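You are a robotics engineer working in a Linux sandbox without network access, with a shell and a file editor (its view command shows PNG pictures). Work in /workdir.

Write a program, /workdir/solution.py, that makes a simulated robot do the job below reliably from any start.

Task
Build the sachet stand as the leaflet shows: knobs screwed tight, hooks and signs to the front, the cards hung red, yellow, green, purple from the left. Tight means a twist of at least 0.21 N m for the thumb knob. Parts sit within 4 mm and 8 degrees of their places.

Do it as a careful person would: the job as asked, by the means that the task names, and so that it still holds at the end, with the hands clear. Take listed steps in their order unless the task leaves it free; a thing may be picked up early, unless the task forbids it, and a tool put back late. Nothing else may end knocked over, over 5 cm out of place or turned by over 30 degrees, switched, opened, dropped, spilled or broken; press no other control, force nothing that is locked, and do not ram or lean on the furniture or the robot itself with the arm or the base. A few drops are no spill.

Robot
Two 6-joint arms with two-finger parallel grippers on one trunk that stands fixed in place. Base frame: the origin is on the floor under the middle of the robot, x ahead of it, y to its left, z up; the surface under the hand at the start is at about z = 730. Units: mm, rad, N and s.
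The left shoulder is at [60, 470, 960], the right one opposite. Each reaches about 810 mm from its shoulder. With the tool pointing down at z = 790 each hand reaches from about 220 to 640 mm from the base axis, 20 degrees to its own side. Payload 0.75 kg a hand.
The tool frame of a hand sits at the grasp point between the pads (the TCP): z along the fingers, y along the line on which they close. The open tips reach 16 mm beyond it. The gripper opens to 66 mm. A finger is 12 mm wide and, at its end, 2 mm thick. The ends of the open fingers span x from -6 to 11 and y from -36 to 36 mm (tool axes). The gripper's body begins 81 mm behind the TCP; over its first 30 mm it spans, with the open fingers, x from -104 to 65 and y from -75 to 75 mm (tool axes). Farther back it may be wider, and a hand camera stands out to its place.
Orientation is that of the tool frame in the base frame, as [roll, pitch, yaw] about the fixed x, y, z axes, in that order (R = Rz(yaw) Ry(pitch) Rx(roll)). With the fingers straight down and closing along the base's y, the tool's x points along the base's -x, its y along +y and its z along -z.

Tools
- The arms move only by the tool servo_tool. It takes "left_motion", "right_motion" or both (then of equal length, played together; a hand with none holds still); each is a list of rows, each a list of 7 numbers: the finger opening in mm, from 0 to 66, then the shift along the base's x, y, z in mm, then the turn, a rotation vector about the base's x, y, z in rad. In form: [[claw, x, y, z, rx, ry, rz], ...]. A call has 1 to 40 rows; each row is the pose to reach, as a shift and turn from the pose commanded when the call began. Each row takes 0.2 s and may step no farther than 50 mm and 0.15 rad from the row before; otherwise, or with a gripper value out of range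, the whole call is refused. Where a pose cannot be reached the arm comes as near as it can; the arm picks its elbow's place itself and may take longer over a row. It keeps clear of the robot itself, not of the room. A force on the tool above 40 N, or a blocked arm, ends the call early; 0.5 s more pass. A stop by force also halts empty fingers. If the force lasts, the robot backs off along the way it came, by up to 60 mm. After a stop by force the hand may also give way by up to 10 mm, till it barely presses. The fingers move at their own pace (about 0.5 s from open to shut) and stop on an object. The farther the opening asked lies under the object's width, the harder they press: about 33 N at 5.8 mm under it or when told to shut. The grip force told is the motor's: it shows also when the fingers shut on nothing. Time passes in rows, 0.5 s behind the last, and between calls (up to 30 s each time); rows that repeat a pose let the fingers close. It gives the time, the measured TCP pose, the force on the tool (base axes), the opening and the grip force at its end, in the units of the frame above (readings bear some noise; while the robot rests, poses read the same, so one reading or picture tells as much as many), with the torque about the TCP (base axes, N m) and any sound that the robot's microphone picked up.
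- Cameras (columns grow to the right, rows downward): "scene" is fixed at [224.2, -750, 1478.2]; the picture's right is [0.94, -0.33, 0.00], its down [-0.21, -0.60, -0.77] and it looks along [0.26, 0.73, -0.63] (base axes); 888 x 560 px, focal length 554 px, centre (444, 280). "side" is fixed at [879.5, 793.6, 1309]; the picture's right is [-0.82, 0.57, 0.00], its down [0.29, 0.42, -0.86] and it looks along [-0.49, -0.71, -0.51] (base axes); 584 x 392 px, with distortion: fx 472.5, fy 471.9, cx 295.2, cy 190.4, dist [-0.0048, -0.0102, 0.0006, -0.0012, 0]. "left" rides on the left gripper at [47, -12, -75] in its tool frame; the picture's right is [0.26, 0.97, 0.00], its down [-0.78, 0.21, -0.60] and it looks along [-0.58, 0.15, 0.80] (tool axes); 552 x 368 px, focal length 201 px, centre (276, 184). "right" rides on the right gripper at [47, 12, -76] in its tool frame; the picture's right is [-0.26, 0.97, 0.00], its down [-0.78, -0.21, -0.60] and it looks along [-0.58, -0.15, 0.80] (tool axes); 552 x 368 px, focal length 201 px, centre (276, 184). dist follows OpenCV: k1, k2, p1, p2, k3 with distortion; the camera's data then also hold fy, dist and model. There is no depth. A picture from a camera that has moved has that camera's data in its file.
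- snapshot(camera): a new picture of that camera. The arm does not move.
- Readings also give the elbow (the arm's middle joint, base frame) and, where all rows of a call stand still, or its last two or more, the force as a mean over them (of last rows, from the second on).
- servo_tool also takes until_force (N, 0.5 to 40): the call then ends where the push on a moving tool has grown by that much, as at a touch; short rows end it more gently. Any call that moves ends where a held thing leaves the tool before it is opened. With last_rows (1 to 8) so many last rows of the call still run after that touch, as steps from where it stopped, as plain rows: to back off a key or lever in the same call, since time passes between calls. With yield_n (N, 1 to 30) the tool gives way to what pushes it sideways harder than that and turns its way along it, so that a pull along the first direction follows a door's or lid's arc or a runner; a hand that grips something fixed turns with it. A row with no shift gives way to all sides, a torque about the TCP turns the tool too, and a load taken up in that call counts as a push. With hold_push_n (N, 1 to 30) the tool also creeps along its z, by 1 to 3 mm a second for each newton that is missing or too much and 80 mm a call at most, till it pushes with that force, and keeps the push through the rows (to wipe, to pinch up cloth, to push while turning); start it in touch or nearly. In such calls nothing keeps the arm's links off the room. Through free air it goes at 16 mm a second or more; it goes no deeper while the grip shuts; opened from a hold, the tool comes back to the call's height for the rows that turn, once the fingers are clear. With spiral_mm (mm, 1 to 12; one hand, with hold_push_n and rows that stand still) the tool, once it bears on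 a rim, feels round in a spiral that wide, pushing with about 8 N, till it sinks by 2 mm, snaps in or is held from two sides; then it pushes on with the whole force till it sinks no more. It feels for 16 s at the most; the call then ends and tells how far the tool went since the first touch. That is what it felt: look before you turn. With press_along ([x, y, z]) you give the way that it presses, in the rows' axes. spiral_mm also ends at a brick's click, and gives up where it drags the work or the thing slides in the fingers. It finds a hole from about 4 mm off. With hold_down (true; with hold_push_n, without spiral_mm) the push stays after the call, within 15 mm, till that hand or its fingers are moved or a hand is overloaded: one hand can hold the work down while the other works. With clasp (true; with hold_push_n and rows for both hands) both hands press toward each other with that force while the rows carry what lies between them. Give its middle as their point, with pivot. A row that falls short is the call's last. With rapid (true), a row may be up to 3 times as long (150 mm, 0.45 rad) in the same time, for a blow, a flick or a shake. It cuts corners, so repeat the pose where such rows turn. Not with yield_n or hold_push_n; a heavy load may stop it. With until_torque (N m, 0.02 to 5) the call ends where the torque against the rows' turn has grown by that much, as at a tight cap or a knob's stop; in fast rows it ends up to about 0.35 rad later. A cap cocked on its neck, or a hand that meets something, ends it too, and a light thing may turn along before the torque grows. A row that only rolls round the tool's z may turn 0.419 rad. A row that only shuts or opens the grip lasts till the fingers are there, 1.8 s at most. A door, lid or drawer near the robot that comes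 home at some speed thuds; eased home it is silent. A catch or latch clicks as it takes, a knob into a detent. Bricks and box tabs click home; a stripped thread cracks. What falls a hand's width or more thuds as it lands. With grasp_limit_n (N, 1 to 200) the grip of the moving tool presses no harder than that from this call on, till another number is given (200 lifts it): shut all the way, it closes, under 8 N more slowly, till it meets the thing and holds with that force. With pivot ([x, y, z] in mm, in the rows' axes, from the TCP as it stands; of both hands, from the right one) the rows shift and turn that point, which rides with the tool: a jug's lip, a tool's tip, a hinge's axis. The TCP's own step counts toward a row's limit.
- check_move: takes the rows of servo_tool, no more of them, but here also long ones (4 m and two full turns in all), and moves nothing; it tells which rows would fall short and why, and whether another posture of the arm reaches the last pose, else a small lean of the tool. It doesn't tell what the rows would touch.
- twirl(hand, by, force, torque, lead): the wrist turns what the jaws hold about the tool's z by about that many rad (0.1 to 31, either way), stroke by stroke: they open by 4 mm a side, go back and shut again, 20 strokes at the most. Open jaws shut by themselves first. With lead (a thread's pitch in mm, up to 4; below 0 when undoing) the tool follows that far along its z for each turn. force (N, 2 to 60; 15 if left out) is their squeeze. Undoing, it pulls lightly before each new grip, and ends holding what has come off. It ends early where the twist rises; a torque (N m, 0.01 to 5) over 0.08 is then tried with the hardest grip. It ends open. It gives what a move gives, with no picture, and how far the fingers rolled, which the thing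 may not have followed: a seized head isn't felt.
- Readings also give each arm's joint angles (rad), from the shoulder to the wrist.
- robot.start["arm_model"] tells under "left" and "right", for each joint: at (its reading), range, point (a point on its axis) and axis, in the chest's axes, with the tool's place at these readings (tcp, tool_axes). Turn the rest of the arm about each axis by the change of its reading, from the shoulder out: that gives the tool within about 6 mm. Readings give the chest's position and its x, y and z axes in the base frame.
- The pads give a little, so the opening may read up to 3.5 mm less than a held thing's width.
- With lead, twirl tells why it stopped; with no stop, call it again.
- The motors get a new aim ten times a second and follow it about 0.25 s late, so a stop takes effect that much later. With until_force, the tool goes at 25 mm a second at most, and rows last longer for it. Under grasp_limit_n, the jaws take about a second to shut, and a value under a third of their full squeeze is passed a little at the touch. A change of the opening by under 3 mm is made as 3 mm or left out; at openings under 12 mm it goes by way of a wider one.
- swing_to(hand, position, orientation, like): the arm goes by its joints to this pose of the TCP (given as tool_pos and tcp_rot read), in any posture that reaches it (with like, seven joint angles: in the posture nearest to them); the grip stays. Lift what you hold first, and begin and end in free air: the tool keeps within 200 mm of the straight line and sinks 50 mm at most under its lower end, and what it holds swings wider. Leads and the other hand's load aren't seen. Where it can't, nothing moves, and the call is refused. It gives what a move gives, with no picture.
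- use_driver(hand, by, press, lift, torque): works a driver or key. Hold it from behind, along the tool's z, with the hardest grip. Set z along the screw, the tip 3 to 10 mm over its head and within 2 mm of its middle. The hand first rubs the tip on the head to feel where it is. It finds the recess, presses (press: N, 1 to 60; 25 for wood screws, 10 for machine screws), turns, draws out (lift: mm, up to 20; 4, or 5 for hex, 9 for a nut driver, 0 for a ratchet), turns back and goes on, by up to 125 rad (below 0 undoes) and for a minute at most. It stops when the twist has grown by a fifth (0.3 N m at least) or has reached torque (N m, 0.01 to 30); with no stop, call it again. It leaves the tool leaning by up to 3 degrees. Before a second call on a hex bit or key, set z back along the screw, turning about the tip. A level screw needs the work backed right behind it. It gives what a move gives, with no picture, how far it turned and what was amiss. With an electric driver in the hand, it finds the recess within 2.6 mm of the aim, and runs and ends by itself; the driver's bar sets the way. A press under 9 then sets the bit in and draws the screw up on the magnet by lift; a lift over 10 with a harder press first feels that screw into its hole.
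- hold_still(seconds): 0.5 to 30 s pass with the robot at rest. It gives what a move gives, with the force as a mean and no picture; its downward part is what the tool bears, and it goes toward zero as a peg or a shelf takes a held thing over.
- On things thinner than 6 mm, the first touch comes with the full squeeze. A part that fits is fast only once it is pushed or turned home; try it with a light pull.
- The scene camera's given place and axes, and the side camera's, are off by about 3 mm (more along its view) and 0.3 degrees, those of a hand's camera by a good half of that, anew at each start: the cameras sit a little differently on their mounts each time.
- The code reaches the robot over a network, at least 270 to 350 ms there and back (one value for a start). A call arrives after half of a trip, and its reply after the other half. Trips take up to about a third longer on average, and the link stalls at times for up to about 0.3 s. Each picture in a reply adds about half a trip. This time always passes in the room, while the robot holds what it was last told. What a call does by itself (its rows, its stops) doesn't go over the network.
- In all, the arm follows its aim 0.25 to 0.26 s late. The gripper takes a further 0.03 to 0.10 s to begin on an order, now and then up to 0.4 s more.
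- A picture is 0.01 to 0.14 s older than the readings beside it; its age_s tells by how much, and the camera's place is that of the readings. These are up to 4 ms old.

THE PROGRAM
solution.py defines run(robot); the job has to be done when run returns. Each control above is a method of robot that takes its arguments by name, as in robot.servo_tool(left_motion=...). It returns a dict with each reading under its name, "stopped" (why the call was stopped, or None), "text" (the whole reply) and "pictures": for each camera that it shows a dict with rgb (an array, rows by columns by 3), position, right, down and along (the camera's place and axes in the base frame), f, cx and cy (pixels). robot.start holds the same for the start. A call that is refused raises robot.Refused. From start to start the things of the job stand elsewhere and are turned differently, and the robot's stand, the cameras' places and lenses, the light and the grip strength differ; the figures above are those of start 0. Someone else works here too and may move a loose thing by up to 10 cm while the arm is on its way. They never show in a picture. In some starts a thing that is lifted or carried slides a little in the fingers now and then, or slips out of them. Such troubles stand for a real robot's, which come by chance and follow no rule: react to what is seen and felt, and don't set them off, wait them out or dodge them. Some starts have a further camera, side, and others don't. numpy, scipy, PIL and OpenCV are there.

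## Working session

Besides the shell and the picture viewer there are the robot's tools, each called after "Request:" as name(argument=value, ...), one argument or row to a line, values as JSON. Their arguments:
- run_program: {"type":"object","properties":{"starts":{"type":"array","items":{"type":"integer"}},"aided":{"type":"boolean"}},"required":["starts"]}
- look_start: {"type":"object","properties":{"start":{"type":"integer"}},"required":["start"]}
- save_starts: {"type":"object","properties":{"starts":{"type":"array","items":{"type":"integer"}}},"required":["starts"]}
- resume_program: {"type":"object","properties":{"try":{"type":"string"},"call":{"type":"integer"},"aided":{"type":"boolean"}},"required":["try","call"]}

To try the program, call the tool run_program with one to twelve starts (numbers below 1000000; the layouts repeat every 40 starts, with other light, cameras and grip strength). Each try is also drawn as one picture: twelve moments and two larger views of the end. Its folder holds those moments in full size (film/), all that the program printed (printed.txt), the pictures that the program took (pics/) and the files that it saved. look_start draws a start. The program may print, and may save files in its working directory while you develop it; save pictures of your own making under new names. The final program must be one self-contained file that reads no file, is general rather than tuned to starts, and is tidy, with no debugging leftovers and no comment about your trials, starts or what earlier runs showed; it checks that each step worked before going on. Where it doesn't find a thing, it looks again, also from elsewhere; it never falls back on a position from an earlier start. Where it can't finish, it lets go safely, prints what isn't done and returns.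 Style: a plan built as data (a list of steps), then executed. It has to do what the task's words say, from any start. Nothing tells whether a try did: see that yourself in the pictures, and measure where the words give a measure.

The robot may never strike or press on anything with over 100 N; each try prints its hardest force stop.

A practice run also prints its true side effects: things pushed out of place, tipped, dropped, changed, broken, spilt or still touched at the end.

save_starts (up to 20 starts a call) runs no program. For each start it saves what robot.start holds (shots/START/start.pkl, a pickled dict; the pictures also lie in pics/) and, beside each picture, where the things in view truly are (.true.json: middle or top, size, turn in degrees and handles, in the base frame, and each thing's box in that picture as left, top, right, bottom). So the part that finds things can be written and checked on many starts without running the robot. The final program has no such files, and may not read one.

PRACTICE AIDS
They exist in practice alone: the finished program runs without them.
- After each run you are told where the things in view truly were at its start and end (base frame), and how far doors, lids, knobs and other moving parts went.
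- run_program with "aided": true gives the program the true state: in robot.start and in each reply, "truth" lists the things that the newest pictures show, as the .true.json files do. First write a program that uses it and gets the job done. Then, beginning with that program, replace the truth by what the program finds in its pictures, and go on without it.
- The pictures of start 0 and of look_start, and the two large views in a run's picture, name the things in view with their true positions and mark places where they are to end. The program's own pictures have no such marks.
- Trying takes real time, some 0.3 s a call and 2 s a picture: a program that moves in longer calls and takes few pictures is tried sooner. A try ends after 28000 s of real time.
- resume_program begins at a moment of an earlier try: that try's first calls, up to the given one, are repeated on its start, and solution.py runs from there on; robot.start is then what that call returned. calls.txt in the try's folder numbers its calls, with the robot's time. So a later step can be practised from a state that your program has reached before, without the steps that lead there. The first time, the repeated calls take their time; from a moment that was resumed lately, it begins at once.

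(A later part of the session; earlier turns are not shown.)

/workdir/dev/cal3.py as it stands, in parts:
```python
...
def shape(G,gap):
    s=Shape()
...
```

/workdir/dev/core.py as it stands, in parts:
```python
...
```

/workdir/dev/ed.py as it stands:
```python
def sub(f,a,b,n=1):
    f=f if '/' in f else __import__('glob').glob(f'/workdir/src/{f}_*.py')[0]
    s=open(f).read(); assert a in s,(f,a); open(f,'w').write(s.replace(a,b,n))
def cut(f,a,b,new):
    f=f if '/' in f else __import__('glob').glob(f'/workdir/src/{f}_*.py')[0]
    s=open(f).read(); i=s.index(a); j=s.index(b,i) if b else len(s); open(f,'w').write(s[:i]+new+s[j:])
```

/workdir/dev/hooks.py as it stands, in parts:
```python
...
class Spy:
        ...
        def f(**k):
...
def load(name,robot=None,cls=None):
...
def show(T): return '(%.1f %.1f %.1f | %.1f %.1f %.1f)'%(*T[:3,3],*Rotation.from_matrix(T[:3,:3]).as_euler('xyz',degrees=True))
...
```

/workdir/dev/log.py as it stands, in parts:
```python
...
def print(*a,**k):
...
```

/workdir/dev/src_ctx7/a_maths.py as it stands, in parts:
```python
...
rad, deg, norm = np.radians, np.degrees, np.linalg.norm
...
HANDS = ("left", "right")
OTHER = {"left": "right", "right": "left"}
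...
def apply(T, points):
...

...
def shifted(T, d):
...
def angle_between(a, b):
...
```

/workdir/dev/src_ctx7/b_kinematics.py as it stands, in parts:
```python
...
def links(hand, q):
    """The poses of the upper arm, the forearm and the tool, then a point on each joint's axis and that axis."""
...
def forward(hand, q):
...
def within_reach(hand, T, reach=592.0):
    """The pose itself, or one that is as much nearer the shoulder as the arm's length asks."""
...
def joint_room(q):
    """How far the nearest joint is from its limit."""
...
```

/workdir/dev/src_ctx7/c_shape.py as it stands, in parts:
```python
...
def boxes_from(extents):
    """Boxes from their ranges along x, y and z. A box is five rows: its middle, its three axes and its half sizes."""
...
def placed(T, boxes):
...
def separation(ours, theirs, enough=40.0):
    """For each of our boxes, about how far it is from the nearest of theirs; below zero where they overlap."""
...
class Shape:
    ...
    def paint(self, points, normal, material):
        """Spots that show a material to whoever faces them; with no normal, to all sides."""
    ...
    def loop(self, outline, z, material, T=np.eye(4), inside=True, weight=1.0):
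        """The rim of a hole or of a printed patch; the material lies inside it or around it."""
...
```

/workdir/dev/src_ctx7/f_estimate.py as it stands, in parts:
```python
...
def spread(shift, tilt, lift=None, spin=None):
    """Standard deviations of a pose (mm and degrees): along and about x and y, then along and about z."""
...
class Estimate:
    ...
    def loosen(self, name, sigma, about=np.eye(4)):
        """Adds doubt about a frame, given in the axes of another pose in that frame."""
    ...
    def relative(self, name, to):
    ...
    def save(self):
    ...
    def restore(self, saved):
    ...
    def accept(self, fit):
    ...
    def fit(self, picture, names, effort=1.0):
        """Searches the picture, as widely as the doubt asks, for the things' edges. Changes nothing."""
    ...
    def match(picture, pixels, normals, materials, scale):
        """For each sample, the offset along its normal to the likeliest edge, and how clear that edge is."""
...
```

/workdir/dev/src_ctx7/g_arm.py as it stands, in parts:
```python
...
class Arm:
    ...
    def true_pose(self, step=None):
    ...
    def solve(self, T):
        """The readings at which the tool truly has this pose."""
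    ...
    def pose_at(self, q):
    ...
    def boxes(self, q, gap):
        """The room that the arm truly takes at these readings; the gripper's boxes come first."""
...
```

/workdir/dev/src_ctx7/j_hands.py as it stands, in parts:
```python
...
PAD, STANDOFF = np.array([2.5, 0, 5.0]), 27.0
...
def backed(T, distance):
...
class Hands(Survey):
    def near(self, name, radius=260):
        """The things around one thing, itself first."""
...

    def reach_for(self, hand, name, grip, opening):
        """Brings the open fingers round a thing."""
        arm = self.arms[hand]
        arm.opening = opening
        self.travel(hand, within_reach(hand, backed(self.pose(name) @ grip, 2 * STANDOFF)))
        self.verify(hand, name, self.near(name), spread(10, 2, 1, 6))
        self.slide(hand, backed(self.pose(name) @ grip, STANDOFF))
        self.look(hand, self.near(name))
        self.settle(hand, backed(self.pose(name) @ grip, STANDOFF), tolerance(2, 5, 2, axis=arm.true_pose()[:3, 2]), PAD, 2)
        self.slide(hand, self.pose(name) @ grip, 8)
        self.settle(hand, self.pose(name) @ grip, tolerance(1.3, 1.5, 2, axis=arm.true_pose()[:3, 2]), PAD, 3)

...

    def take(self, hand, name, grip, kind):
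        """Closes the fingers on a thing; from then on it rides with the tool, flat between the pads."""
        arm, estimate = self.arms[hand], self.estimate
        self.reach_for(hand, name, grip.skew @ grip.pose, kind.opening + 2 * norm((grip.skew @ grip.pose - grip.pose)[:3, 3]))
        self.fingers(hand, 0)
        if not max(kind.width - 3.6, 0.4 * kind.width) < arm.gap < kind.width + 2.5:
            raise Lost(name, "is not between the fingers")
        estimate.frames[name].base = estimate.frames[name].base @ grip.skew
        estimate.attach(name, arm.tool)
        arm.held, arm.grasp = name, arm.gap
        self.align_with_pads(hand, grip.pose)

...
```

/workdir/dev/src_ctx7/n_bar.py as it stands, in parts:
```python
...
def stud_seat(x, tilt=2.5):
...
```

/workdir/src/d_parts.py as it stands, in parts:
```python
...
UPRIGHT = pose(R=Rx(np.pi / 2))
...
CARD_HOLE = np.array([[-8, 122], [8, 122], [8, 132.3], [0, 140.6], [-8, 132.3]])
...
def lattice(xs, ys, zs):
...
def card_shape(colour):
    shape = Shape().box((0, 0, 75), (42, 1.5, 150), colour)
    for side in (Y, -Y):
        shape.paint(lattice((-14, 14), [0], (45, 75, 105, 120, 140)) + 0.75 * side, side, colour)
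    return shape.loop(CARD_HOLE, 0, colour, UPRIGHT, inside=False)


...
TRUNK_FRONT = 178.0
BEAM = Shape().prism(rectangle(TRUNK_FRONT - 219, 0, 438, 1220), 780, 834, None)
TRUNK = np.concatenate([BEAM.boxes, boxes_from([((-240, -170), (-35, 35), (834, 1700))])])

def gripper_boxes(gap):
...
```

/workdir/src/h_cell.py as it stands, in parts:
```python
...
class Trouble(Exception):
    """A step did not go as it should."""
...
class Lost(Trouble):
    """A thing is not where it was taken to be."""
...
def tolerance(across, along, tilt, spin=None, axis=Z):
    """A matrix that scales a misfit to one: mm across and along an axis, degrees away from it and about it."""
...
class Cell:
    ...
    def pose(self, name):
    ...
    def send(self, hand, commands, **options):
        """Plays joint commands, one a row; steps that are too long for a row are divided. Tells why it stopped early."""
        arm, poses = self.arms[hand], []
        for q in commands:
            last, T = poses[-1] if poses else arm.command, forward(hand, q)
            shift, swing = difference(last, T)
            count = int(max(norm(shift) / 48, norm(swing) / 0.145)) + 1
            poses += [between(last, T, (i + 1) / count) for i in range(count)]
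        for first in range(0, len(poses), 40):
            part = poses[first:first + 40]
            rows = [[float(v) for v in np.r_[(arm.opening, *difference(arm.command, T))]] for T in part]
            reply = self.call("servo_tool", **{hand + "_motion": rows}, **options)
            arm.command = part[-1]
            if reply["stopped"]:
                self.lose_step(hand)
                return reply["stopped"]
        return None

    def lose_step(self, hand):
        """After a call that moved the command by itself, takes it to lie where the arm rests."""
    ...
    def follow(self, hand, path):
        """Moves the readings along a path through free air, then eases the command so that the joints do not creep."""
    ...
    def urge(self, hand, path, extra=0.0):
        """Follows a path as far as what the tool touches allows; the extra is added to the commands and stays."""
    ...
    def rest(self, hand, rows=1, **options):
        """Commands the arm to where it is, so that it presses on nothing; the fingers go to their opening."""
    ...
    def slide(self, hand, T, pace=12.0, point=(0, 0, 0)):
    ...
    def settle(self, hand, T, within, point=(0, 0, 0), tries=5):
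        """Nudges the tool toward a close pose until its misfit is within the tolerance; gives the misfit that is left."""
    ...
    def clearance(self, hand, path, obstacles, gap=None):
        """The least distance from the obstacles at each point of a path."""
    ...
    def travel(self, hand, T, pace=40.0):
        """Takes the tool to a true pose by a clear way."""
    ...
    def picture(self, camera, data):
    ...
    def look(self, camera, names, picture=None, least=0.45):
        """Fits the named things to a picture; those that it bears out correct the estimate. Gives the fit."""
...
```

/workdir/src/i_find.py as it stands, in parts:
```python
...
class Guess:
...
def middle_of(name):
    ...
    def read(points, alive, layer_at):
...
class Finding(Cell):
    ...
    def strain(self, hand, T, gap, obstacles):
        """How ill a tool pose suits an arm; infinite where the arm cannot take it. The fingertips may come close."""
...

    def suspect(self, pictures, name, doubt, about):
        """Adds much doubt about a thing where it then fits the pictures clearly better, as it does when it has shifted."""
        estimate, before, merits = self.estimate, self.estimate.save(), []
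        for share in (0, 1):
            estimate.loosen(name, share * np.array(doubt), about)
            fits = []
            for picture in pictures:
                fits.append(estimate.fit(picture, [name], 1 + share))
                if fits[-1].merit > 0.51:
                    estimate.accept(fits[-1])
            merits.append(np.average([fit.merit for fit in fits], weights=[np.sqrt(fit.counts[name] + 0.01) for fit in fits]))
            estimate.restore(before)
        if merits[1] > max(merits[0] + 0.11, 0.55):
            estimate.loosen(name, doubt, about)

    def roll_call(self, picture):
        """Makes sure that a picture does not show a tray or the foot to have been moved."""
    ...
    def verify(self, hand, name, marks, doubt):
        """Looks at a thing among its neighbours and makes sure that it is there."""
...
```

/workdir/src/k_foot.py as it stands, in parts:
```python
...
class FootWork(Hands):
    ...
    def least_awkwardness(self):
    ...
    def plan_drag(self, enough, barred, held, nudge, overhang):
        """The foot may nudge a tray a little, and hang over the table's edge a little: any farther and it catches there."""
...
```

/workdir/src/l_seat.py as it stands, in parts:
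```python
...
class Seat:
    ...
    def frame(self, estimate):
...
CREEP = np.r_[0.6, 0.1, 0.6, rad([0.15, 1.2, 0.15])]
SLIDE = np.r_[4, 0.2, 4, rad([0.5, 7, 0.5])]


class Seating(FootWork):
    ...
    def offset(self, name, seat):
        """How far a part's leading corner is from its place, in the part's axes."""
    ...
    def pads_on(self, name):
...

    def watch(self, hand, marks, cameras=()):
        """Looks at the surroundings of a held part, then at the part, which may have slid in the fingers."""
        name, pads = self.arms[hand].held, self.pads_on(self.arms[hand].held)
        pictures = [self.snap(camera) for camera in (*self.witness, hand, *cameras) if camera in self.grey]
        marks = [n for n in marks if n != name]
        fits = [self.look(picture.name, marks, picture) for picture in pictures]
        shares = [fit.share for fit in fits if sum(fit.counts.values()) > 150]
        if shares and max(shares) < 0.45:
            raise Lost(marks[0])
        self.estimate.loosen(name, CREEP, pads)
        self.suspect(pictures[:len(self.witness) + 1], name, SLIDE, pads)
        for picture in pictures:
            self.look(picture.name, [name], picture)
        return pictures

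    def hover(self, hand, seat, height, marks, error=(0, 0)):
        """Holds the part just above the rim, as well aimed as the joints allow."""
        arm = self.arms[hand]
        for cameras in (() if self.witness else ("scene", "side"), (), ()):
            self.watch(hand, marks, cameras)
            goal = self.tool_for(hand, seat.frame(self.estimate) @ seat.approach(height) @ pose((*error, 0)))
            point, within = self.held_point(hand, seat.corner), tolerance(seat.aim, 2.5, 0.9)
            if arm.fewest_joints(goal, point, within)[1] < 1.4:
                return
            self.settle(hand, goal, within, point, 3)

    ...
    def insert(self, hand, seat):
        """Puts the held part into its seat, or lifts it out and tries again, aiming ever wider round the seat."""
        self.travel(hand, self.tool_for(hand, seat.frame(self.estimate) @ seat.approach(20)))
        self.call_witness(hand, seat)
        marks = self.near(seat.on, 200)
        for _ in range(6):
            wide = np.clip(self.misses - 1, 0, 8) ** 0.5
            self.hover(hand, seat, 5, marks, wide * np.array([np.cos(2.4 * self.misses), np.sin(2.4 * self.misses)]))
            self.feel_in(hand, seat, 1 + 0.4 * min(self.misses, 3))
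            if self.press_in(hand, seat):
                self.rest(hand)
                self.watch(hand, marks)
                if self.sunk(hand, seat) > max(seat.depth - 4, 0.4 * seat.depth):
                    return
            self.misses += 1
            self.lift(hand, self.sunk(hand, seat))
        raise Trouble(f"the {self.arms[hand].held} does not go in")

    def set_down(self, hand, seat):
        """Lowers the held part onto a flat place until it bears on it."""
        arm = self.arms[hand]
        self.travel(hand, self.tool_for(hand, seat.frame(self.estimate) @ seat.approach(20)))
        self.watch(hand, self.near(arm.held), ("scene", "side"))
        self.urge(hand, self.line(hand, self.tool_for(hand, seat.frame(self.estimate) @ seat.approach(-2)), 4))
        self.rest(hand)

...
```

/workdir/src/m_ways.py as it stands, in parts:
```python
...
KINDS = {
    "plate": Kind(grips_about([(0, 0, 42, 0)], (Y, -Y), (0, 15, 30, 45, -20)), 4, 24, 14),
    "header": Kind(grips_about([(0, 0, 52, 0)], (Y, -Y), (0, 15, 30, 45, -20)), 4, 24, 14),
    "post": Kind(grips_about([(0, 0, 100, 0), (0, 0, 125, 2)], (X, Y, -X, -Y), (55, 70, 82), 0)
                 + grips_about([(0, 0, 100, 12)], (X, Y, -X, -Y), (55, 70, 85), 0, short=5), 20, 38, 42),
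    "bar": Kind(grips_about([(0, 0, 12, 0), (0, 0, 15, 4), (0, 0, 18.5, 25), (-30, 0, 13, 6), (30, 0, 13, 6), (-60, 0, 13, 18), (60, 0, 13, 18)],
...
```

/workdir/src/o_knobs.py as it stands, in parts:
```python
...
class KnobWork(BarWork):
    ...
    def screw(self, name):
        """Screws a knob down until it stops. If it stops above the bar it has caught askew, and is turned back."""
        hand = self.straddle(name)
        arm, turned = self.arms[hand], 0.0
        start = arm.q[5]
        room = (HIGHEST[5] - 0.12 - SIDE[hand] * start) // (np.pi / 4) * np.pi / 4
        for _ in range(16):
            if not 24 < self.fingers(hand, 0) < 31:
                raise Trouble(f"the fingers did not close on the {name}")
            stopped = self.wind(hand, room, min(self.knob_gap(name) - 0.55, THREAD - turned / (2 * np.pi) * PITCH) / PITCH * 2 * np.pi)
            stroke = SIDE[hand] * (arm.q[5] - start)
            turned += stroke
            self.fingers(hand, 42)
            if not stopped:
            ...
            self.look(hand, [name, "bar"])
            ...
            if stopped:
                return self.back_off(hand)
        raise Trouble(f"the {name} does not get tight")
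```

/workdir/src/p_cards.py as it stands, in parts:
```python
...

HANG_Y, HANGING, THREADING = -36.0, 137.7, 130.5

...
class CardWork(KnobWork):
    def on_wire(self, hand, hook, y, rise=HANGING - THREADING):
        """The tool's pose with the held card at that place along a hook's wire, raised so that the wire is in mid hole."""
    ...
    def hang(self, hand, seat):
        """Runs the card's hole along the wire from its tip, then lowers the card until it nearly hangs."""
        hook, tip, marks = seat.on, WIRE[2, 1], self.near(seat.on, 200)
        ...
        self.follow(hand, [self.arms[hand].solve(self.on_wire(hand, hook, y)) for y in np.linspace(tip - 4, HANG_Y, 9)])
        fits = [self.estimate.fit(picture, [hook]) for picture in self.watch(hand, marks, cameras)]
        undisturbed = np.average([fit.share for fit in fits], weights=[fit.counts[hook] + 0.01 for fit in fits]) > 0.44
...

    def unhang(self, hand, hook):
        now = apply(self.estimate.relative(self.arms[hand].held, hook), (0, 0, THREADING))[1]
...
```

```bash
cd /workdir/dev; cat > t1.py <<'E'
from ed import *
sub('d','''        shape.paint(lattice((-14, 14), [0], (45, 75, 105, 120, 140)) + 0.75 * side, side, colour)
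    return shape.loop(CARD_HOLE, 0, colour, UPRIGHT, inside=False)''','''        shape.paint(lattice((-14, 14), [0], (45, 75, 105, 120, 140)) + 0.75 * side, side, colour)
        shape.loop(CARD_HOLE, 0.75 * side[1], colour, UPRIGHT, inside=False)
    return shape''')
E
python3 t1.py; cat > rp.py <<'E'
from core import *
import glob,re
def pic_of(c,d,f):
    x=pickle.load(open(f,'rb')); p=glob.glob(f"{d}/pics/{x['call']:03d}_{x['camera']}.png")[0]
    return c.picture(x['camera'],dict(x['data'],rgb=cv2.imread(p)[:,:,::-1].copy()))
def watches(d,kind):
    """yields (call, cell before the held part's looks, pictures, held name, truth offset, ref offset)"""
    for line in open(d+'/log.txt',errors='ignore'):
        m=re.match(r'\[(\d+) .*held (.*) in tool (.*) \| .*truth d\[(.*?)\].*ref +d\[(.*?)\]',line)
        if not m or kind not in m[2]: continue
        n=int(m[1]); fs=[f for k in range(n-3,n+1) for f in sorted(glob.glob(f'{d}/o/{k:04d}_*.pkl'),key=os.path.getmtime)]
        fs=[f for f in sorted(fs,key=os.path.getmtime) if pickle.load(open(f,'rb'))['names']==[m[2]]]
        fs=[f for f in fs if pickle.load(open(f,'rb'))['calls']==n]
        if not fs: continue
        c=load(fs[0]); yield n,c,[pic_of(c,d,f) for f in fs],m[2],np.array(m[3].split(),float),np.array(m[4].split(),float)-np.array(m[5].split(),float)
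E
cat > t2.py <<'E'
from rp import *
for d in ['../runs/044_start49','../runs/044_start54','../runs/044_start43','../runs/044_start47']:
    last=None
    for n,c,pics,name,intool,err in watches(d,'card'):
        if name==last and abs(err[2])<5: continue
        last=name; E=c.estimate; before=E.save(); out=[]; pics=[p for p in pics if p.name in HANDS]; T0=c.pose(name); pads=c.pads_on(name); hand=E.frames[name].parent
        for share in (0,1,2.5):
            E.loosen(name,share*SLIDE*[1,1,1,1,1/max(share,1),1],pads); fits=[]
            for p in pics:
                fits.append(E.fit(p,[name],1+share))
                if fits[-1].merit>.51: E.accept(fits[-1])
            m=np.average([f.merit for f in fits],weights=[np.sqrt(f.counts[name]+.01) for f in fits])
            out.append('%.2f (%s) z%.1f'%(m,' '.join('%d/%d'%(100*f.share,f.counts[name]) for f in fits),apply(E.relative(name,hand),middle_of(name))[2]-intool[2])); E.restore(before)
        print(d[-2:],n,name,'err %.1f'%err[2],' | '.join(out))
E
timeout 550 python3 t2.py
```

```text
Traceback (most recent call last):
  File "/workdir/dev/t2.py", line 4, in <module>
    for n,c,pics,name,intool,err in watches(d,'card'):
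                                    ~~~~~~~^^^^^^^^^^
  File "/workdir/dev/rp.py", line 15, in watches
    c=load(fs[0]); yield n,c,[pic_of(c,d,f) for f in fs],m[2],np.array(m[3].split(),float),np.array(m[4].split(),float)-np.array(m[5].split(),float)
                              ~~~~~~^^^^^^^
  File "/workdir/dev/rp.py", line 4, in pic_of
    x=pickle.load(open(f,'rb')); p=glob.glob(f"{d}/pics/{x['call']:03d}_{x['camera']}.png")[0]
                                   ~~~~~~~~~~~~~~~~~~~~~~~~~~~~~~~~~~~~~~~~~~~~~~~~~~~~~~~~^^^
IndexError: list index out of range
```

```bash
cd /workdir; ls runs/044_start49/pics | wc -l; ls runs/044_start49/pics | tail -5;  ls runs/044_start49/pics | head -3; ls runs/044_start49/o | grep "^090" | tr '\n' ' '; du -sh runs; df -h /workdir | tail -1; free -m; nproc
```

```text
856
994_scene.png
995_side.json
995_side.png
999_right.json
999_right.png
000_left.json
000_left.png
000_right.json
0908_left.jpg 0908_left.pkl 0908_leftx.jpg 0908_leftx.pkl 0909_right.jpg 0909_right.pkl 0909_rightx.jpg 0909_rightx.pkl 6.7G	runs
/dev/vda        252G  8.5G   73G  11% /
               total        used        free      shared  buff/cache   available
Mem:            3984         386        3470          13         378        3598
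Swap:              0           0           0
2
```

```bash
cd /workdir; ls runs/044_start49/pics | grep "^90\|^87" | grep png| tr '\n' ' '; grep -a -n "snapshot" runs/044_start49/calls.txt | sed -n '300,304p' | cut -c1-120; sed -n 905,912p runs/044_start49/calls.txt | cut -c1-100; ls runs/044_start49/pics | grep png | sed 's/_.*//' | sort -n | awk '{printf "%s ", $1}' | cut -c1-1900 | tail -c 700
```

```text
870_left.png 872_left.png 900_scene.png 905_right.png 907_right.png 840:840 1713.7 s snapshot
842:842 1721.1 s snapshot
843:843 1721.7 s snapshot
847:847 1727.8 s snapshot
848:848 1728.3 s snapshot
905 1865.0 s snapshot
906 1874.7 s servo_tool
907 1879.1 s servo_tool
908 1879.5 s snapshot
909 1880.0 s snapshot
910 1883.0 s servo_tool
911 1883.3 s snapshot
912 1883.8 s snapshot
793 794 797 798 799 803 805 815 817 818 822 823 826 827 834 835 838 839 840 843 845 852 853 854 855 859 861 865 868 870 872 882 884 885 889 890 894 895 898 899 900 905 907 916 918 919 921 922 924 925 930 931 932 935 937 947 950 951 953 954 958 959 963 964 969 970 974 975 976 978 980 981 983 984 986 987 990 991 994 995 999 1001 1003 1005 1008 1011 1013 1016 1019 1022 1023 1024 1027 1029 1040 1041 1043 1045 1047 1049 1051 1054 1057 1060 1062 1065 1066 1067 1070 1072 1082 1083 1085 1087 1089 1091 1094 1097 1099 1102 1105 1108 1109 1110 1113 1116 1117 1119 1121 1123 1125 1127 1130 1133 1136 1138 1141 1142 1143 1146 1148 1158 1159 1161 1163 1165 1167 1170 1173 1175 1178 1181 1184 1185 1186 1189 
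```

```bash
cd /workdir/dev; python3 - <<'E'
from ed import *
sub('./rp.py','''    x=pickle.load(open(f,'rb')); p=glob.glob(f"{d}/pics/{x['call']:03d}_{x['camera']}.png")[0]''','''    x=pickle.load(open(f,'rb'))
    ps=[p for k in range(x['call']-2,x['call']+60) for p in glob.glob(f"{d}/pics/{k:03d}_{x['camera']}.json")]
    p=min(ps,key=lambda p:norm(np.array(json.load(open(p))['position'])-x['data']['position'])+1e-4*abs(int(os.path.basename(p).split('_')[0])-x['call']-x['call']/90))[:-4]+'png\'''')
E
timeout 550 python3 t2.py
```

```text
49 877 red card err -0.9 0.68 (89/120 45/91) z0.9 | 0.67 (86/122 48/93) z1.5 | 0.63 (86/114 40/93) z0.8
49 909 yellow card err -15.2 0.70 (71/107 70/32) z-2.8 | 0.81 (99/104 58/36) z16.2 | 0.84 (100/101 59/34) z16.3
49 912 yellow card err -16.0 0.69 (75/103 58/32) z-0.0 | 0.73 (94/98 40/34) z16.1 | 0.73 (96/96 33/31) z16.2
49 917 yellow card err -15.8 0.69 (74/102 59/33) z-0.1 | 0.80 (97/96 53/33) z16.0 | 0.76 (96/98 41/33) z16.1
49 922 yellow card err -14.3 0.70 (74/104 62/29) z0.0 | 0.80 (97/96 53/32) z15.5 | 0.81 (98/97 50/33) z15.4
49 928 yellow card err -14.6 0.65 (78/109 41/33) z0.1 | 0.75 (98/98 39/34) z15.2 | 0.77 (97/99 42/32) z15.4
49 939 yellow card err -13.8 0.70 (72/116 67/32) z0.0 | 0.81 (98/107 56/34) z15.5 | 0.79 (98/106 47/36) z15.7
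49 942 yellow card err -14.7 0.66 (72/110 54/30) z0.6 | 0.78 (95/106 52/33) z16.0 | 0.76 (94/106 44/33) z16.2
49 945 yellow card err -14.0 0.66 (78/111 43/33) z0.0 | 0.75 (98/101 41/33) z14.5 | 0.77 (99/100 42/34) z14.6
54 885 red card err 1.3 0.74 (92/128 52/80) z-0.0 | 0.72 (90/126 49/80) z-0.2 | 0.75 (94/129 52/79) z-0.1
43 868 red card err -0.5 0.92 (93/65 0/0) z-0.2 | 0.93 (94/65 0/0) z-0.1 | 0.93 (93/67 0/0) z0.0
43 897 yellow card err 0.4 0.70 (100/43 49/90) z-0.2 | 0.70 (100/43 54/94) z0.2 | 0.74 (97/44 59/94) z-1.6
43 926 green card err -3.1 0.84 (99/108 73/41) z2.7 | 0.90 (98/110 77/42) z3.3 | 0.90 (98/110 77/42) z3.3
43 955 purple card err 0.6 0.90 (98/167 84/39) z0.1 | 0.94 (97/168 87/40) z0.7 | 0.93 (96/167 87/40) z0.7
47 679 red card err 1.0 0.69 (91/60 43/50) z0.6 | 0.64 (94/59 31/52) z-0.0 | 0.71 (92/61 48/52) z-0.0
47 713 yellow card err 0.4 0.94 (95/101 0/0) z0.3 | 0.97 (98/101 0/0) z0.4 | 0.97 (98/101 0/0) z0.2
47 746 green card err 1.6 0.75 (97/61 52/50) z-0.3 | 0.81 (95/61 66/47) z0.4 | 0.63 (98/61 25/53) z-0.9
47 776 purple card err 1.1 0.78 (91/84 62/68) z-0.2 | 0.79 (93/84 63/68) z-0.1 | 0.79 (89/88 68/69) z-0.1
```

```bash
cd /workdir/dev; cat > t2.py <<'E'
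from rp import *
N=0
for d in ['../runs/044_start%d'%s for s in (49,54,43,47,52,62,69,48)]:
    last=None
    for n,c,pics,name,intool,err in watches(d,''):
        if name==last: continue
        last=name; E=c.estimate; before=E.save(); out=[]; pics=[p for p in pics if p.name in HANDS]; pads=c.pads_on(name); hand=E.frames[name].parent; res=[]
        R=c.pose(hand)[:3,:3]
        for share in (0,1,2):
            E.loosen(name,share*SLIDE*[1,1,1,1,1/max(share,1),1],pads); fits=[]
            for p in pics:
                fits.append(E.fit(p,[name],1+share))
                if fits[-1].merit>.51: E.accept(fits[-1])
            m=np.average([f.merit for f in fits],weights=[np.sqrt(f.counts[name]+.01) for f in fits])
            e=err-R@(apply(E.relative(name,hand),middle_of(name))-intool); res.append((m,e))
            out.append('%.2f (%s) e%.1f'%(m,' '.join('%d/%d'%(100*f.share,f.counts[name]) for f in fits),norm(e))); E.restore(before)
        N+=1
        if max(norm(res[0][1]-r[1]) for r in res)>2.5: print(d[-2:],n,name,' | '.join(out))
print(N)
E
timeout 570 python3 t2.py
```

```text
49 180 plate 0.96 (96/76) e0.8 | 0.96 (96/76) e0.7 | 0.95 (97/84) e2.7
49 488 knob 2 0.79 (62/32 90/92) e1.8 | 0.93 (100/15 91/92) e1.8 | 0.67 (77/22 64/92) e4.1
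49 625 hook 3 0.76 (71/24 79/64) e5.3 | 0.78 (70/24 83/63) e5.4 | 0.64 (41/65 86/69) e6.0
49 813 hook 1 0.93 (93/62) e3.5 | 0.96 (96/60) e5.8 | 0.73 (73/60) e6.5
49 877 red card 0.68 (89/120 45/91) e2.0 | 0.67 (86/122 48/93) e1.5 | 0.56 (69/116 41/91) e2.2
49 909 yellow card 0.70 (71/107 70/32) e18.3 | 0.81 (99/104 58/36) e3.7 | 0.83 (98/99 57/36) e3.9
54 211 post 1 0.86 (90/61 83/106) e14.4 | 0.89 (92/59 86/102) e12.0 | 0.91 (97/72 87/109) e2.6
54 703 hook 2 0.91 (86/19 94/52) e1.7 | 0.94 (93/16 94/53) e1.7 | 0.75 (73/17 77/53) e1.8
54 843 hook 4 0.73 (57/24 84/54) e1.6 | 0.74 (59/24 83/53) e1.6 | 0.72 (66/18 77/56) e2.4
43 485 knob 1 0.80 (52/16 94/88) e1.1 | 0.61 (69/15 60/85) e4.1 | 0.83 (95/10 84/84) e2.1
43 574 hook 3 0.82 (72/53 91/59) e0.6 | 0.79 (73/56 85/68) e3.5 | 0.76 (73/57 79/69) e3.4
47 410 knob 2 0.87 (70/40 100/75) e0.7 | 0.81 (69/40 91/67) e0.8 | 0.38 (67/40 20/94) e17.9
52 192 post 1 0.90 (97/44 85/111) e2.1 | 0.90 (97/47 85/119) e3.5 | 0.91 (93/48 90/138) e3.9
52 671 hook 3 0.72 (77/25 72/120) e2.4 | 0.69 (74/37 68/116) e2.6 | 0.70 (78/36 66/107) e4.5
52 936 hook 2 0.87 (94/112) e4.6 | 0.97 (100/101) e6.2 | 0.99 (100/107) e3.7
62 201 plate 0.93 (93/76) e1.8 | 0.97 (96/75) e2.9 | 0.96 (96/75) e4.0
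86
```

```bash
cd /workdir/dev; cat > t1.py <<'E'
from ed import *
# wider suspicion of slides, and the test that the wire is in the hole
cut('i','    def suspect(','        estimate, before, merits','''    def suspect(self, pictures, name, doubt, about, margin=0.11):
        """Adds much doubt about a thing where it then fits the pictures clearly better, as it does when it has shifted."""
''')
sub('i','''        if merits[1] > max(merits[0] + 0.11, 0.55):
            estimate.loosen(name, doubt, about)
''','''        moved = merits[1] > max(merits[0] + margin, 0.55)
        estimate.loosen(name, moved * np.array(doubt), about)
        return moved
''')
sub('i','estimate.fit(picture, [name], 1 + share)','estimate.fit(picture, [name], 1 + 2 * share)')
sub('l','''SLIDE = np.r_[4, 0.2, 4, rad([0.5, 7, 0.5])]
''','''SLIDE = np.r_[4, 0.2, 4, rad([0.5, 7, 0.5])]
LONG_SLIDE = np.r_[8, 0.4, 8, rad([1, 7, 1])]
''')
sub('l','def watch(self, hand, marks, cameras=()):','def watch(self, hand, marks, cameras=(), carried=False):')
sub('l','''        self.suspect(pictures[:len(self.witness) + 1], name, SLIDE, pads)
''','''        close = pictures[:len(self.witness) + 1]
        if not (carried and self.suspect(close, name, LONG_SLIDE, pads, 0.045)):
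            self.suspect(close, name, SLIDE, pads)
''')
sub('l','''        for cameras in (() if self.witness else ("scene", "side"), (), ()):
            self.watch(hand, marks, cameras)
''','''        for first in (True, False, False):
            self.watch(hand, marks, ("scene", "side") * (first and not self.witness), first)
''')
sub('l','''self.watch(hand, self.near(arm.held), ("scene", "side"))''','''self.watch(hand, self.near(arm.held), ("scene", "side"), True)''')
sub('p','HANG_Y, HANGING, THREADING = -36.0, 137.7, 130.5','HANG_Y, HANGING, THREADING, TUG = -36.0, 137.7, 128.0, 14.0')
sub('p','''then lowers the card until it nearly hangs."""''','''then draws the card down: the wire has to stop it."""''')
sub('p','''        self.watch(hand, marks, cameras)
        self.slide''','''        self.watch(hand, marks, cameras, True)
        self.slide''')
sub('p','''            self.watch(hand, marks)
            goal, point''','''            self.watch(hand, marks, (), True)
            goal, point''')
cut('p','        fits = [self.estimate.fit(picture, [hook])','    def unhang','''        self.urge(hand, self.line(hand, self.on_wire(hand, hook, HANG_Y, -TUG), 4))
        drop = -self.offset(self.arms[hand].held, seat)[2]
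        self.rest(hand)
        if drop > 0.55 * TUG or drop < -0.6 * TUG:
            self.unhang(hand, hook)
            raise Trouble("the wire has missed the card's hole")

''')
E
python3 t1.py; cd ..; grep -a "would meet" runs/04[1-4]*/log.txt | cut -c6-260 | sed 's/log.txt//; s/<servo_tool> //; s/out of reach, approached as far as the arm can//' | awk '{k=$1; sub(/:.*/,"",k); c[k]++; if(c[k]<=3) print}' | cut -c1-220; ./G 44 52 730 12; grep -a "  way" runs/044_start52/log.txt | tail -12 | cut -c1-120
```

```text
041_start7/:[338 655]   right hand : row 23 (row 23: the arm would meet the other arm; short by 6.0 mm and 0.0 rad)
044_start43/:[704 1518]   left hand : row 10 (row 10: the arm would meet the robot's body; short by 4.0 mm and 0.017 rad)
044_start52/:[738 1516]   left hand : row 17 (row 17: the arm would meet the robot's body; short by 38.0 mm and 0.105 rad)
044_start52/:[740 1518]   left hand : row 4 (row 4: the arm would meet the robot's body; short by 4.0 mm and 0.0 rad)
044_start52/:[742 1521]   left hand : row 7 (row 7: the arm would meet the robot's body; short by 12.0 mm and 0.035 rad)
[734 1499]   verify hook 3 4.8 moved -0.1 -0.1 0.5 est [308. -87. 954.] y-92 t3 truth d[ 4.3  2.8 -0. ] y-92 t3
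[734 1499] seated hook 3 -0.0 0.3 0.6 est [308. -87. 954.] y-92 t3 truth d[ 4.3  2.8 -0.1] y-92 t3
[734 1499] == 14 put a hook into hole 2
[738 1516]   <servo_tool> left hand out of reach, approached as far as the arm can: row 17 (row 17: the arm would meet the robot's body; short by 38.0 mm and 0.105 rad)
[739 1516]   verify hook 2 2.0 moved 0.1 -0.2 0.0 est [369. 272. 754.] y-87 t2 truth d[ 4.5  1.3 -0.6] y-87 t5
[740 1518]   <servo_tool> left hand out of reach, approached as far as the arm can: row 4 (row 4: the arm would meet the robot's body; short by 4.0 mm and 0.0 rad)
[742 1521]   <servo_tool> left hand out of reach, approached as far as the arm can: row 7 (row 7: the arm would meet the robot's body; short by 12.0 mm and 0.035 rad)
[743 1523]   <servo_tool> left hand out of reach, approached as far as the arm can: row 9 (row 9: the arm would meet the robot's body; short by 8.0 mm and 0.017 rad)
[744 1526]   <servo_tool> left hand out of reach, approached as far as the arm can: row 11 (row 11: the arm would meet the robot's body; short by 4.0 mm and 0.0 rad)
[746 1534]   <servo_tool> left hand out of reach, approached as far as the arm can: row 17 (row 17: the arm would meet the robot's body; short by 10.0 mm and 0.017 rad)
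[747 1538]   <servo_tool> left hand out of reach, approached as far as the arm can: row 17 (row 17: the arm would meet the robot's body; short by 10.0 mm and 0.017 rad)
[748 1540] !! put a hook into hole 2: the hook 2 is not between the fingers
[693 1417]   way hook 3 1.0 [('right', 0, 0, 'bar', 31)]
[735 1499]   way hook 2 4.2 [('left', 3, 42, 'bar', -31)]
[735 1499]   way hook 4 7.6 [('left', 2, 30, 'bar', -31)]
[756 1550]   way hook 2 14.1 [('left', 3, 42, 'bar', -31)]
[775 1601]   way hook 2 14.2 [('left', 0, 0, 'left tray', 66), ('left', 3, 42, 'bar', -31)]
[794 1659]   way hook 2 13.7 [('left', 2, 30, 'bar', -31)]
[814 1704]   way hook 2 13.9 [('left', 5, 0, 'left tray', 66), ('left', 3, 42, 'bar', -31)]
[834 1742]   way hook 2 15.2 [('left', 6, 15, 'left tray', 66), ('left', 2, 30, 'bar', -31)]
[854 1777]   way hook 2 14.2 [('left', 2, 30, 'bar', -31)]
[875 1812]   way hook 2 13.9 [('left', 9, 20, 'bar', -31)]
[896 1848]   way hook 2 11.9 [('left', 1, 15, 'bar', -31)]
[917 1891]   way hook 2 17.4 [('left', 7, 30, 'left tray', 66), ('left', 2, 30, 'bar', -31)]
```

```bash
cd /workdir/dev; cat > t2.py <<'E'
from rp import *
for d,lo,hi in (('../runs/044_start52',738,900),('../runs/044_start43',703,706)):
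    log=open(d+'/log.txt',errors='ignore').read().split('\n')
    bad={int(l[1:].split()[0]) for l in log if "robot's body" in l}
    for f in sorted(glob.glob(d+'/o/*_left.pkl')):
        n=int(os.path.basename(f)[:4])
        if lo<=n<=hi and n-1 in bad:
            c=load(f); a=c.arms['left']; B=a.boxes(a.q,a.gap); s=separation(B,TRUNK,200); up,fo,tool,piv,_=links('left',a.q)
            print(d[-2:],n,show(tool),'wrist',piv[3].round(),'elbow',piv[2].round(),'q',deg(a.q).round(),'sep',s[10:17].round())
E
python3 t2.py | cut -c1-220
```

```text
52 739 (327.6 230.1 840.5 | 170.9 -45.0 5.3) wrist [186. 249. 980.] elbow [ 116.  372. 1244.] q [ 60.  10. 141. -95.  35. -32.] sep [ 86 135  11  70 134 121 200]
52 741 (325.8 220.8 840.4 | 168.1 -44.9 7.7) wrist [184. 243. 979.] elbow [ 116.  368. 1243.] q [ 61.  11. 141. -96.  35. -29.] sep [ 81 132   9  67 132 120 200]
52 857 (281.4 233.8 807.2 | 179.1 -30.1 12.6) wrist [183. 215. 980.] elbow [ 116.  354. 1237.] q [ 64.  14. 135. -56.  36. -56.] sep [ 42  96   6  39 131 118 200]
52 859 (281.1 234.3 806.8 | 179.1 -30.0 12.5) wrist [183. 216. 980.] elbow [ 116.  354. 1237.] q [ 64.  14. 136. -56.  36. -56.] sep [ 41  95   6  39 131 118 200]
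43 705 (341.8 282.3 817.3 | 174.9 -44.1 18.4) wrist [205. 255. 960.] elbow [ 136.  357. 1234.] q [ 56.  15. 141. -86.  40. -30.] sep [ 71 122   0  57 114 118 200]
```

```bash
cd /workdir/dev; cat > t2.py <<'E'
from rp import *
rows=[]
for d in glob.glob('../runs/044_*')+glob.glob('../runs/041_*'):
    log=open(d+'/log.txt',errors='ignore').read().split('\n')
    bad={int(l[1:].split()[0]) for l in log if "robot's body" in l}
    seen=set()
    for f in sorted(glob.glob(d+'/o/[0-9]*.pkl')):
        n=int(os.path.basename(f)[:4])
        if n in seen: continue
        seen.add(n); x=pickle.load(open(f,'rb'))
        for h in HANDS:
            q=x['arms'][h]['q']; tool=forward(h,q); s=separation(placed(tool,gripper_boxes(x['arms'][h]['gap'])),TRUNK,200)
            if s.min()<24 or (n-1 in bad and h=='left'): rows.append((round(s.min()),int(s.argmin()),d[-7:],n,n-1 in bad,show(tool)))
last=None
for r in sorted(rows):
    if (r[0],r[2])!=last: print(*r)
    last=(r[0],r[2])
E
python3 t2.py | cut -c1-120 | head -30
```

```text
-4 12 start17 615 False (343.9 365.5 808.8 | -179.8 -44.3 1.6)
-4 12 start52 585 False (343.0 307.3 801.6 | -178.8 -41.9 -3.1)
-2 12 start17 692 False (345.6 316.2 809.2 | 179.2 -44.3 1.8)
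-1 12 start43 705 True (341.8 282.3 817.3 | 174.9 -44.1 18.4)
0 12 start52 741 True (325.8 220.8 840.4 | 168.1 -44.9 7.7)
1 12 start52 658 False (350.0 210.1 805.0 | 179.4 -42.4 -1.8)
3 12 start52 739 True (327.6 230.1 840.5 | 170.9 -45.0 5.3)
4 10 start17 72 False (255.6 -56.3 757.1 | -178.7 -0.8 78.5)
4 12 start43 719 False (341.5 304.8 807.9 | 177.7 -41.3 27.8)
4 12 start52 857 True (281.4 233.8 807.2 | 179.1 -30.1 12.6)
5 12 start43 707 False (354.7 285.8 787.6 | 177.4 -43.0 16.3)
7 12 start52 760 False (287.8 206.3 846.5 | 164.9 -42.4 13.3)
8 12 start20 548 False (358.0 349.6 803.2 | 175.6 -42.7 2.1)
9 1 start52 871 False (197.4 242.8 847.1 | -174.8 -29.4 19.2)
10 10 start20 35 False (242.7 -110.0 764.3 | 179.9 -0.7 -78.3)
10 10 start49 44 False (262.1 -155.4 755.2 | -176.7 0.7 -132.9)
10 12 start52 587 False (359.3 311.7 779.8 | -177.4 -41.3 -4.8)
11 8 start20 40 False (242.2 -110.7 809.1 | 179.7 -1.0 -78.2)
11 10 start17 89 False (242.8 -144.2 765.8 | 179.3 2.1 -86.4)
12 12 start25 560 False (362.4 290.9 807.4 | 178.3 -44.4 2.2)
14 10 _start7 360 False (261.9 34.8 763.6 | -176.9 -0.1 113.1)
14 10 start13 55 False (267.7 103.1 761.6 | 179.4 1.2 88.8)
16 8 start20 87 False (246.9 -91.3 793.6 | 179.8 -0.2 -48.9)
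16 10 start49 41 False (273.9 -185.6 759.1 | -177.0 2.0 -124.7)
16 12 start44 145 False (347.0 -33.4 872.3 | 178.2 -57.8 2.7)
16 12 start52 660 False (365.9 213.3 783.2 | -178.9 -42.1 -3.9)
17 12 start44 147 False (369.6 -37.1 856.5 | 177.6 -57.0 4.1)
19 10 _start7 238 False (272.5 158.0 765.9 | -177.3 1.4 114.8)
20 0 start52 771 False (135.4 189.3 873.5 | 157.1 -25.3 42.3)
20 7 start17 94 False (240.6 -145.6 813.2 | 178.8 2.3 -85.7)
```

```bash
cd /workdir/dev; cat > t1.py <<'E'
from ed import *
sub('d','TRUNK = np.concatenate([BEAM.boxes, boxes_from([((-240, -170), (-35, 35), (834, 1700))])])',
 'TRUNK = boxes_from([((-260, TRUNK_FRONT + 6), (-610, 610), (774, 840)), ((-240, -170), (-35, 35), (834, 1700))])')
sub('h','''            if reply["stopped"]:
                self.lose_step(hand)
                return reply["stopped"]
        return None''','''            if reply["stopped"] or "out of reach" in reply["text"]:
                self.lose_step(hand)
                return reply["stopped"] or "it fell short"
        return None''')
cut('j','    def reach_for(','    def take(','''    def standing_off(self, hand, name, T, distance):
        """Readings up to that far back from a tool pose, as the arm's length and the room allow."""
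        arm, obstacles = self.arms[hand], self.obstacles(hand, [name, OTHER[hand]])
        for far in np.arange(distance, STANDOFF, -9):
            q = arm.solve(within_reach(hand, backed(T, far)))
            if joint_room(q) > 0.02 and self.clearance(hand, [q], obstacles, arm.opening)[0] > 6:
                return q
        return arm.solve(backed(T, STANDOFF))

    def reach_for(self, hand, name, grip, opening):
        """Brings the open fingers round a thing."""
        arm = self.arms[hand]
        arm.opening = opening
        self.travel(hand, arm.pose_at(self.standing_off(hand, name, self.pose(name) @ grip, 2 * STANDOFF)))
        self.verify(hand, name, self.near(name), spread(10, 2, 1, 6))
        self.slide(hand, backed(self.pose(name) @ grip, STANDOFF))
        self.look(hand, self.near(name))
        self.settle(hand, backed(self.pose(name) @ grip, STANDOFF), tolerance(2, 5, 2, axis=arm.true_pose()[:3, 2]), PAD, 2)
        self.slide(hand, self.pose(name) @ grip, 8)
        if self.settle(hand, self.pose(name) @ grip, tolerance(1.3, 1.5, 2, axis=arm.true_pose()[:3, 2]), PAD, 3) > 4:
            raise Lost(name, "keeps the fingers off")

    def back_off(self, hand, name):
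        """Draws the open fingers straight back from a thing, and then a little farther."""
        start = self.arms[hand].true_pose()
        path = self.line(hand, backed(start, STANDOFF), 9)
        self.follow(hand, path + list(np.linspace(path[-1], self.standing_off(hand, name, start, 1.8 * STANDOFF), 3)[1:]))

''')
sub('k','self.back_off(hand)','self.back_off(hand, "foot")')
sub('l','self.back_off(hand)','self.back_off(hand, name)')
sub('o','self.back_off(hand)','self.back_off(hand, name)')
sub('z','self.back_off(hand)','self.back_off(hand, name)')
E
python3 t1.py; cat > t2.py <<'E'
from rp import *
for s in (44,45):
    c=load('../runs/044_start%d/s06.pkl'%s); print(show(c.pose('bar')),show(c.pose('foot')),'edge',c.edge)
    K=KINDS['bar']; obs={h:c.obstacles(h,['bar',OTHER[h]]) for h in HANDS}; G=stud_seat(135).frame(c.estimate)
    for h in HANDS:
        out=[]
        for i,g in enumerate(K.grips):
            T=c.pose('bar')@g.pose; q=c.arms[h].solve(T)
            if q[2]>.3: out.append('%d x%d z%d l%d q2 %.2f jr %.2f st %.0f/%.0f goal %.0f'%(i,apply(g.pose,PAD)[0],apply(g.pose,PAD)[2],angle_between(g.pose[:3,2],-Z),q[2],joint_room(q),c.strain(h,T,52,obs[h]),c.strain(h,backed(T,30),52,obs[h]),c.strain(h,G@g.pose,52,obs[h])))
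        print(h,len(out),*out[:12],sep='\n')
E
python3 t2.py; ../G 44 45 255 26 150
```

```text
(636.7 270.1 734.3 | -14.8 -0.0 -89.0) (366.5 -185.5 730.1 | -0.0 0.1 -92.4) edge 299.30472762104483
left
0
right
0
(493.0 277.2 737.8 | 0.1 -0.0 76.1) (312.5 -164.1 730.0 | 0.0 0.0 -91.8) edge 241.2517216842178
left
98
0 x0 z11 l0 q2 1.50 jr 0.47 st 1/0 goal inf
1 x0 z12 l12 q2 1.52 jr 0.48 st 2/0 goal inf
2 x0 z12 l24 q2 1.53 jr 0.45 st 2/0 goal inf
3 x0 z12 l34 q2 1.52 jr 0.41 st 2/0 goal inf
4 x0 z12 l12 q2 1.45 jr 0.44 st 2/0 goal inf
5 x0 z12 l24 q2 1.38 jr 0.38 st inf/0 goal inf
6 x0 z12 l34 q2 1.30 jr 0.31 st inf/0 goal inf
7 x0 z11 l0 q2 1.49 jr 0.47 st 1/0 goal inf
8 x0 z12 l12 q2 1.44 jr 0.43 st 2/0 goal inf
9 x0 z12 l24 q2 1.37 jr 0.37 st 2/0 goal inf
10 x0 z12 l34 q2 1.29 jr 0.30 st inf/0 goal inf
11 x0 z12 l12 q2 1.52 jr 0.48 st 2/0 goal inf
right
0
[255 563] push_home [-2.2 -0.1 -31.5 | -0.1 0.3 0.1] sd 2.0 1.5 2.0 Fz 7
[256 567] push_home [0.4 1.2 -42.2 | -0.4 -0.3 0.4] sd 2.1 1.7 2.2 Fz 17
[263 574]   verify post 2 7.8 moved 0.1 -0.7 0.1 est [347. -31. 851.] y-91 t0 truth d[ 2.1  4.  -0.2] y-91 t0
[263 574] seated post 2 0.0 0.4 -0.0 est [347. -31. 851.] y-92 t0 truth d[ 1.8  3.9 -0.2] y-91 t0
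[263 574] == 7 lay the cross bar on the posts
[268 604]   verify bar 6.0 moved 0.4 -0.4 0.0 est [493. 277. 745.] y76 t0 truth d[-0.5  4.3  0.2] y77 t0
[273 614] took bar (478.3 213.5 754.4 | -179.9 -34.4 76.0) gap 33.3 sq 33 F [-8.  9.  1.]
[274 616] lifted (477.5 212.5 776.0 | -179.8 -34.3 76.0) gap 33.3 sq 33 F [ 8. -8. -4.]
[289 649] hover [0.1 -0.8 7.5 | -0.9 3.0 0.0] sd 1.3 0.8 2.1 Fz -4
[290 656] feel_in [-7.4 -2.2 -18.7 | -0.9 5.1 -0.2] sd 1.7 1.2 2.7 Fz 5
[292 656] SHIFTED bar
[302 670] hover [-0.1 -0.7 4.3 | -0.3 3.0 -0.3] sd 1.0 1.1 2.5 Fz -3
[303 678] feel_in [-7.6 -4.3 -16.7 | -0.6 5.2 -0.9] sd 1.5 1.3 2.9 Fz -4
[305 678] SHIFTED bar
[305 678] !! lay the cross bar on the posts: the left arm cannot go straight there
[307 682] lifted (345.2 -89.4 996.9 | -179.9 -25.4 -92.7) gap 33.3 sq 33 F [ 5. -8.  2.]
[311 683] !! lay the cross bar on the posts: the left arm does not reach there
[316 688] !! lay the cross bar on the posts: the left arm does not reach there
[318 693] lifted (344.5 -89.5 1003.5 | 179.7 -25.3 -92.1) gap 33.3 sq 33 F [  9. -16.   2.]
[322 694] !! lay the cross bar on the posts: the left arm does not reach there
[327 698] !! lay the cross bar on the posts: the left arm does not reach there
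[329 704] lifted (342.1 -85.1 996.9 | 178.3 -23.4 -91.4) gap 33.3 sq 33 F [  9. -15.   2.]
[333 705] !! lay the cross bar on the posts: the left arm does not reach there
[335 710] lifted (340.9 -82.6 1000.3 | 177.8 -22.9 -90.9) gap 33.3 sq 34 F [-4.  7. -6.]
[339 711] !! lay the cross bar on the posts: the left arm does not reach there
[340 714] !! lay the cross bar on the posts: the left arm cannot go straight there
```

```bash
cd /workdir/dev; cat > t2.py <<'E'
from rp import *
import resource
print('base MB',resource.getrusage(0).ru_maxrss//1024)
c=load('../runs/044_start46/s02.pkl'); t=time.time(); e=c.least_awkwardness()+22; print(e,show(c.pose('foot')),c.edge,resource.getrusage(0).ru_maxrss//1024)
from itertools import groupby
for args in ((e,[],None,8,30),(e+40,[],None,18,45)):
    p=c.plan_drag(*args); print(p and [(k,len(list(v))-1) for k,v in groupby(x[0] for x in p)],'%.1fs'%(time.time()-t),resource.getrusage(0).ru_maxrss//1024)
E
python3 t2.py; ../G 44 46 20 60 130 | tail -22; cat ../runs/044_start46/printed.txt | tail -3
```

```text
base MB 86
122.24025237122953 (488.9 -27.0 730.2 | -0.0 0.0 10.0) 320.27361125795176 104
[(4, 84), (0, 8), (18, 1), (0, 4), (18, 8)] 1.1s 106
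[(4, 92), (18, 1), (0, 5), (18, 7)] 2.1s 108
[22 47] REFOUND foot None est [487. -26. 755.] y10 t0 truth d[-2.9  1.5 -0.2] y10 t0
[26 60] == 2 find the parts on the left tray
[59 178] == 3 bring the foot within reach
[60 178] foot (488.9 -27.0 730.2 | -0.0 0.0 10.0) [(4, 84), (0, 8), (18, 1), (0, 4), (18, 8)]
[63 199] SHIFTED foot
[63 199]   verify foot 5.8 moved -11.4 -5.0 1.1 est [479. -32. 756.] y9 t2 truth d[ 5.5  8.  -1.3] y10 t0
[71 215]   <servo_tool> row 12 (left hand): the force on the tool passed its limit at 40 N (the readings are from after the stop)
```

```bash
cd /workdir/dev; tail -3 ../runs/044_start46/calls.txt; tail -5 ../runs/044_start46/log.txt | cut -c1-150; ls -t ../runs/044_start46/o | head -4; dmesg 2>/dev/null | tail -5; cat > t2.py <<'E'
from rp import *
import resource
from itertools import groupby
f=sorted(glob.glob('../runs/044_start46/o/*.pkl'),key=os.path.getmtime)[-1]; c=load(f); print(f,show(c.pose('foot')))
p=pic_of(c,'../runs/044_start46',f); t=time.time(); m=lambda s:print(s,'%.1fs'%(time.time()-t),resource.getrusage(0).ru_maxrss//1024)
c.look(p.name,c.extra['names'],p); m('look'); 
try: c.roll_call(p)
except Trouble as e: print(e)
m('roll'); e=122
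for args in ((e,[],4,8,30),(e+40,[],4,18,45)):
    p=c.plan_drag(*args); print(p and [(k,len(list(v))-1) for k,v in groupby(x[0] for x in p)]); m('plan')
E
python3 t2.py
```

```text
70 211.6 s servo_tool
71 214.9 s servo_tool
72 215.2 s snapshot
[63 199] SHIFTED foot
[63 199]   look left z4.4 foot:84/397 (0.1s)
[63 199]   verify foot 5.8 moved -11.4 -5.0 1.1 est [479. -32. 756.] y9 t2 truth d[ 5.5  8.  -1.3] y10 t0
[65 202]   look left z2.4 foot:68/445 plate:76/21 (0.1s)
[71 215]   <servo_tool> row 12 (left hand): the force on the tool passed its limit at 40 N (the readings are from after the stop)
0072_left.pkl
0065_left.jpg
0065_left.pkl
0063_left.jpg
../runs/044_start46/o/0072_left.pkl (486.2 15.8 730.0 | 0.0 0.0 -6.2)
[72 0]   look left z4.1 foot:50/311 (0.4s)
look 0.2s 178
the foot has been moved
roll 0.8s 178
None
plan 1.4s 178
[(4, 70), (18, 1), (0, 7), (18, 7)]
plan 2.1s 178
```

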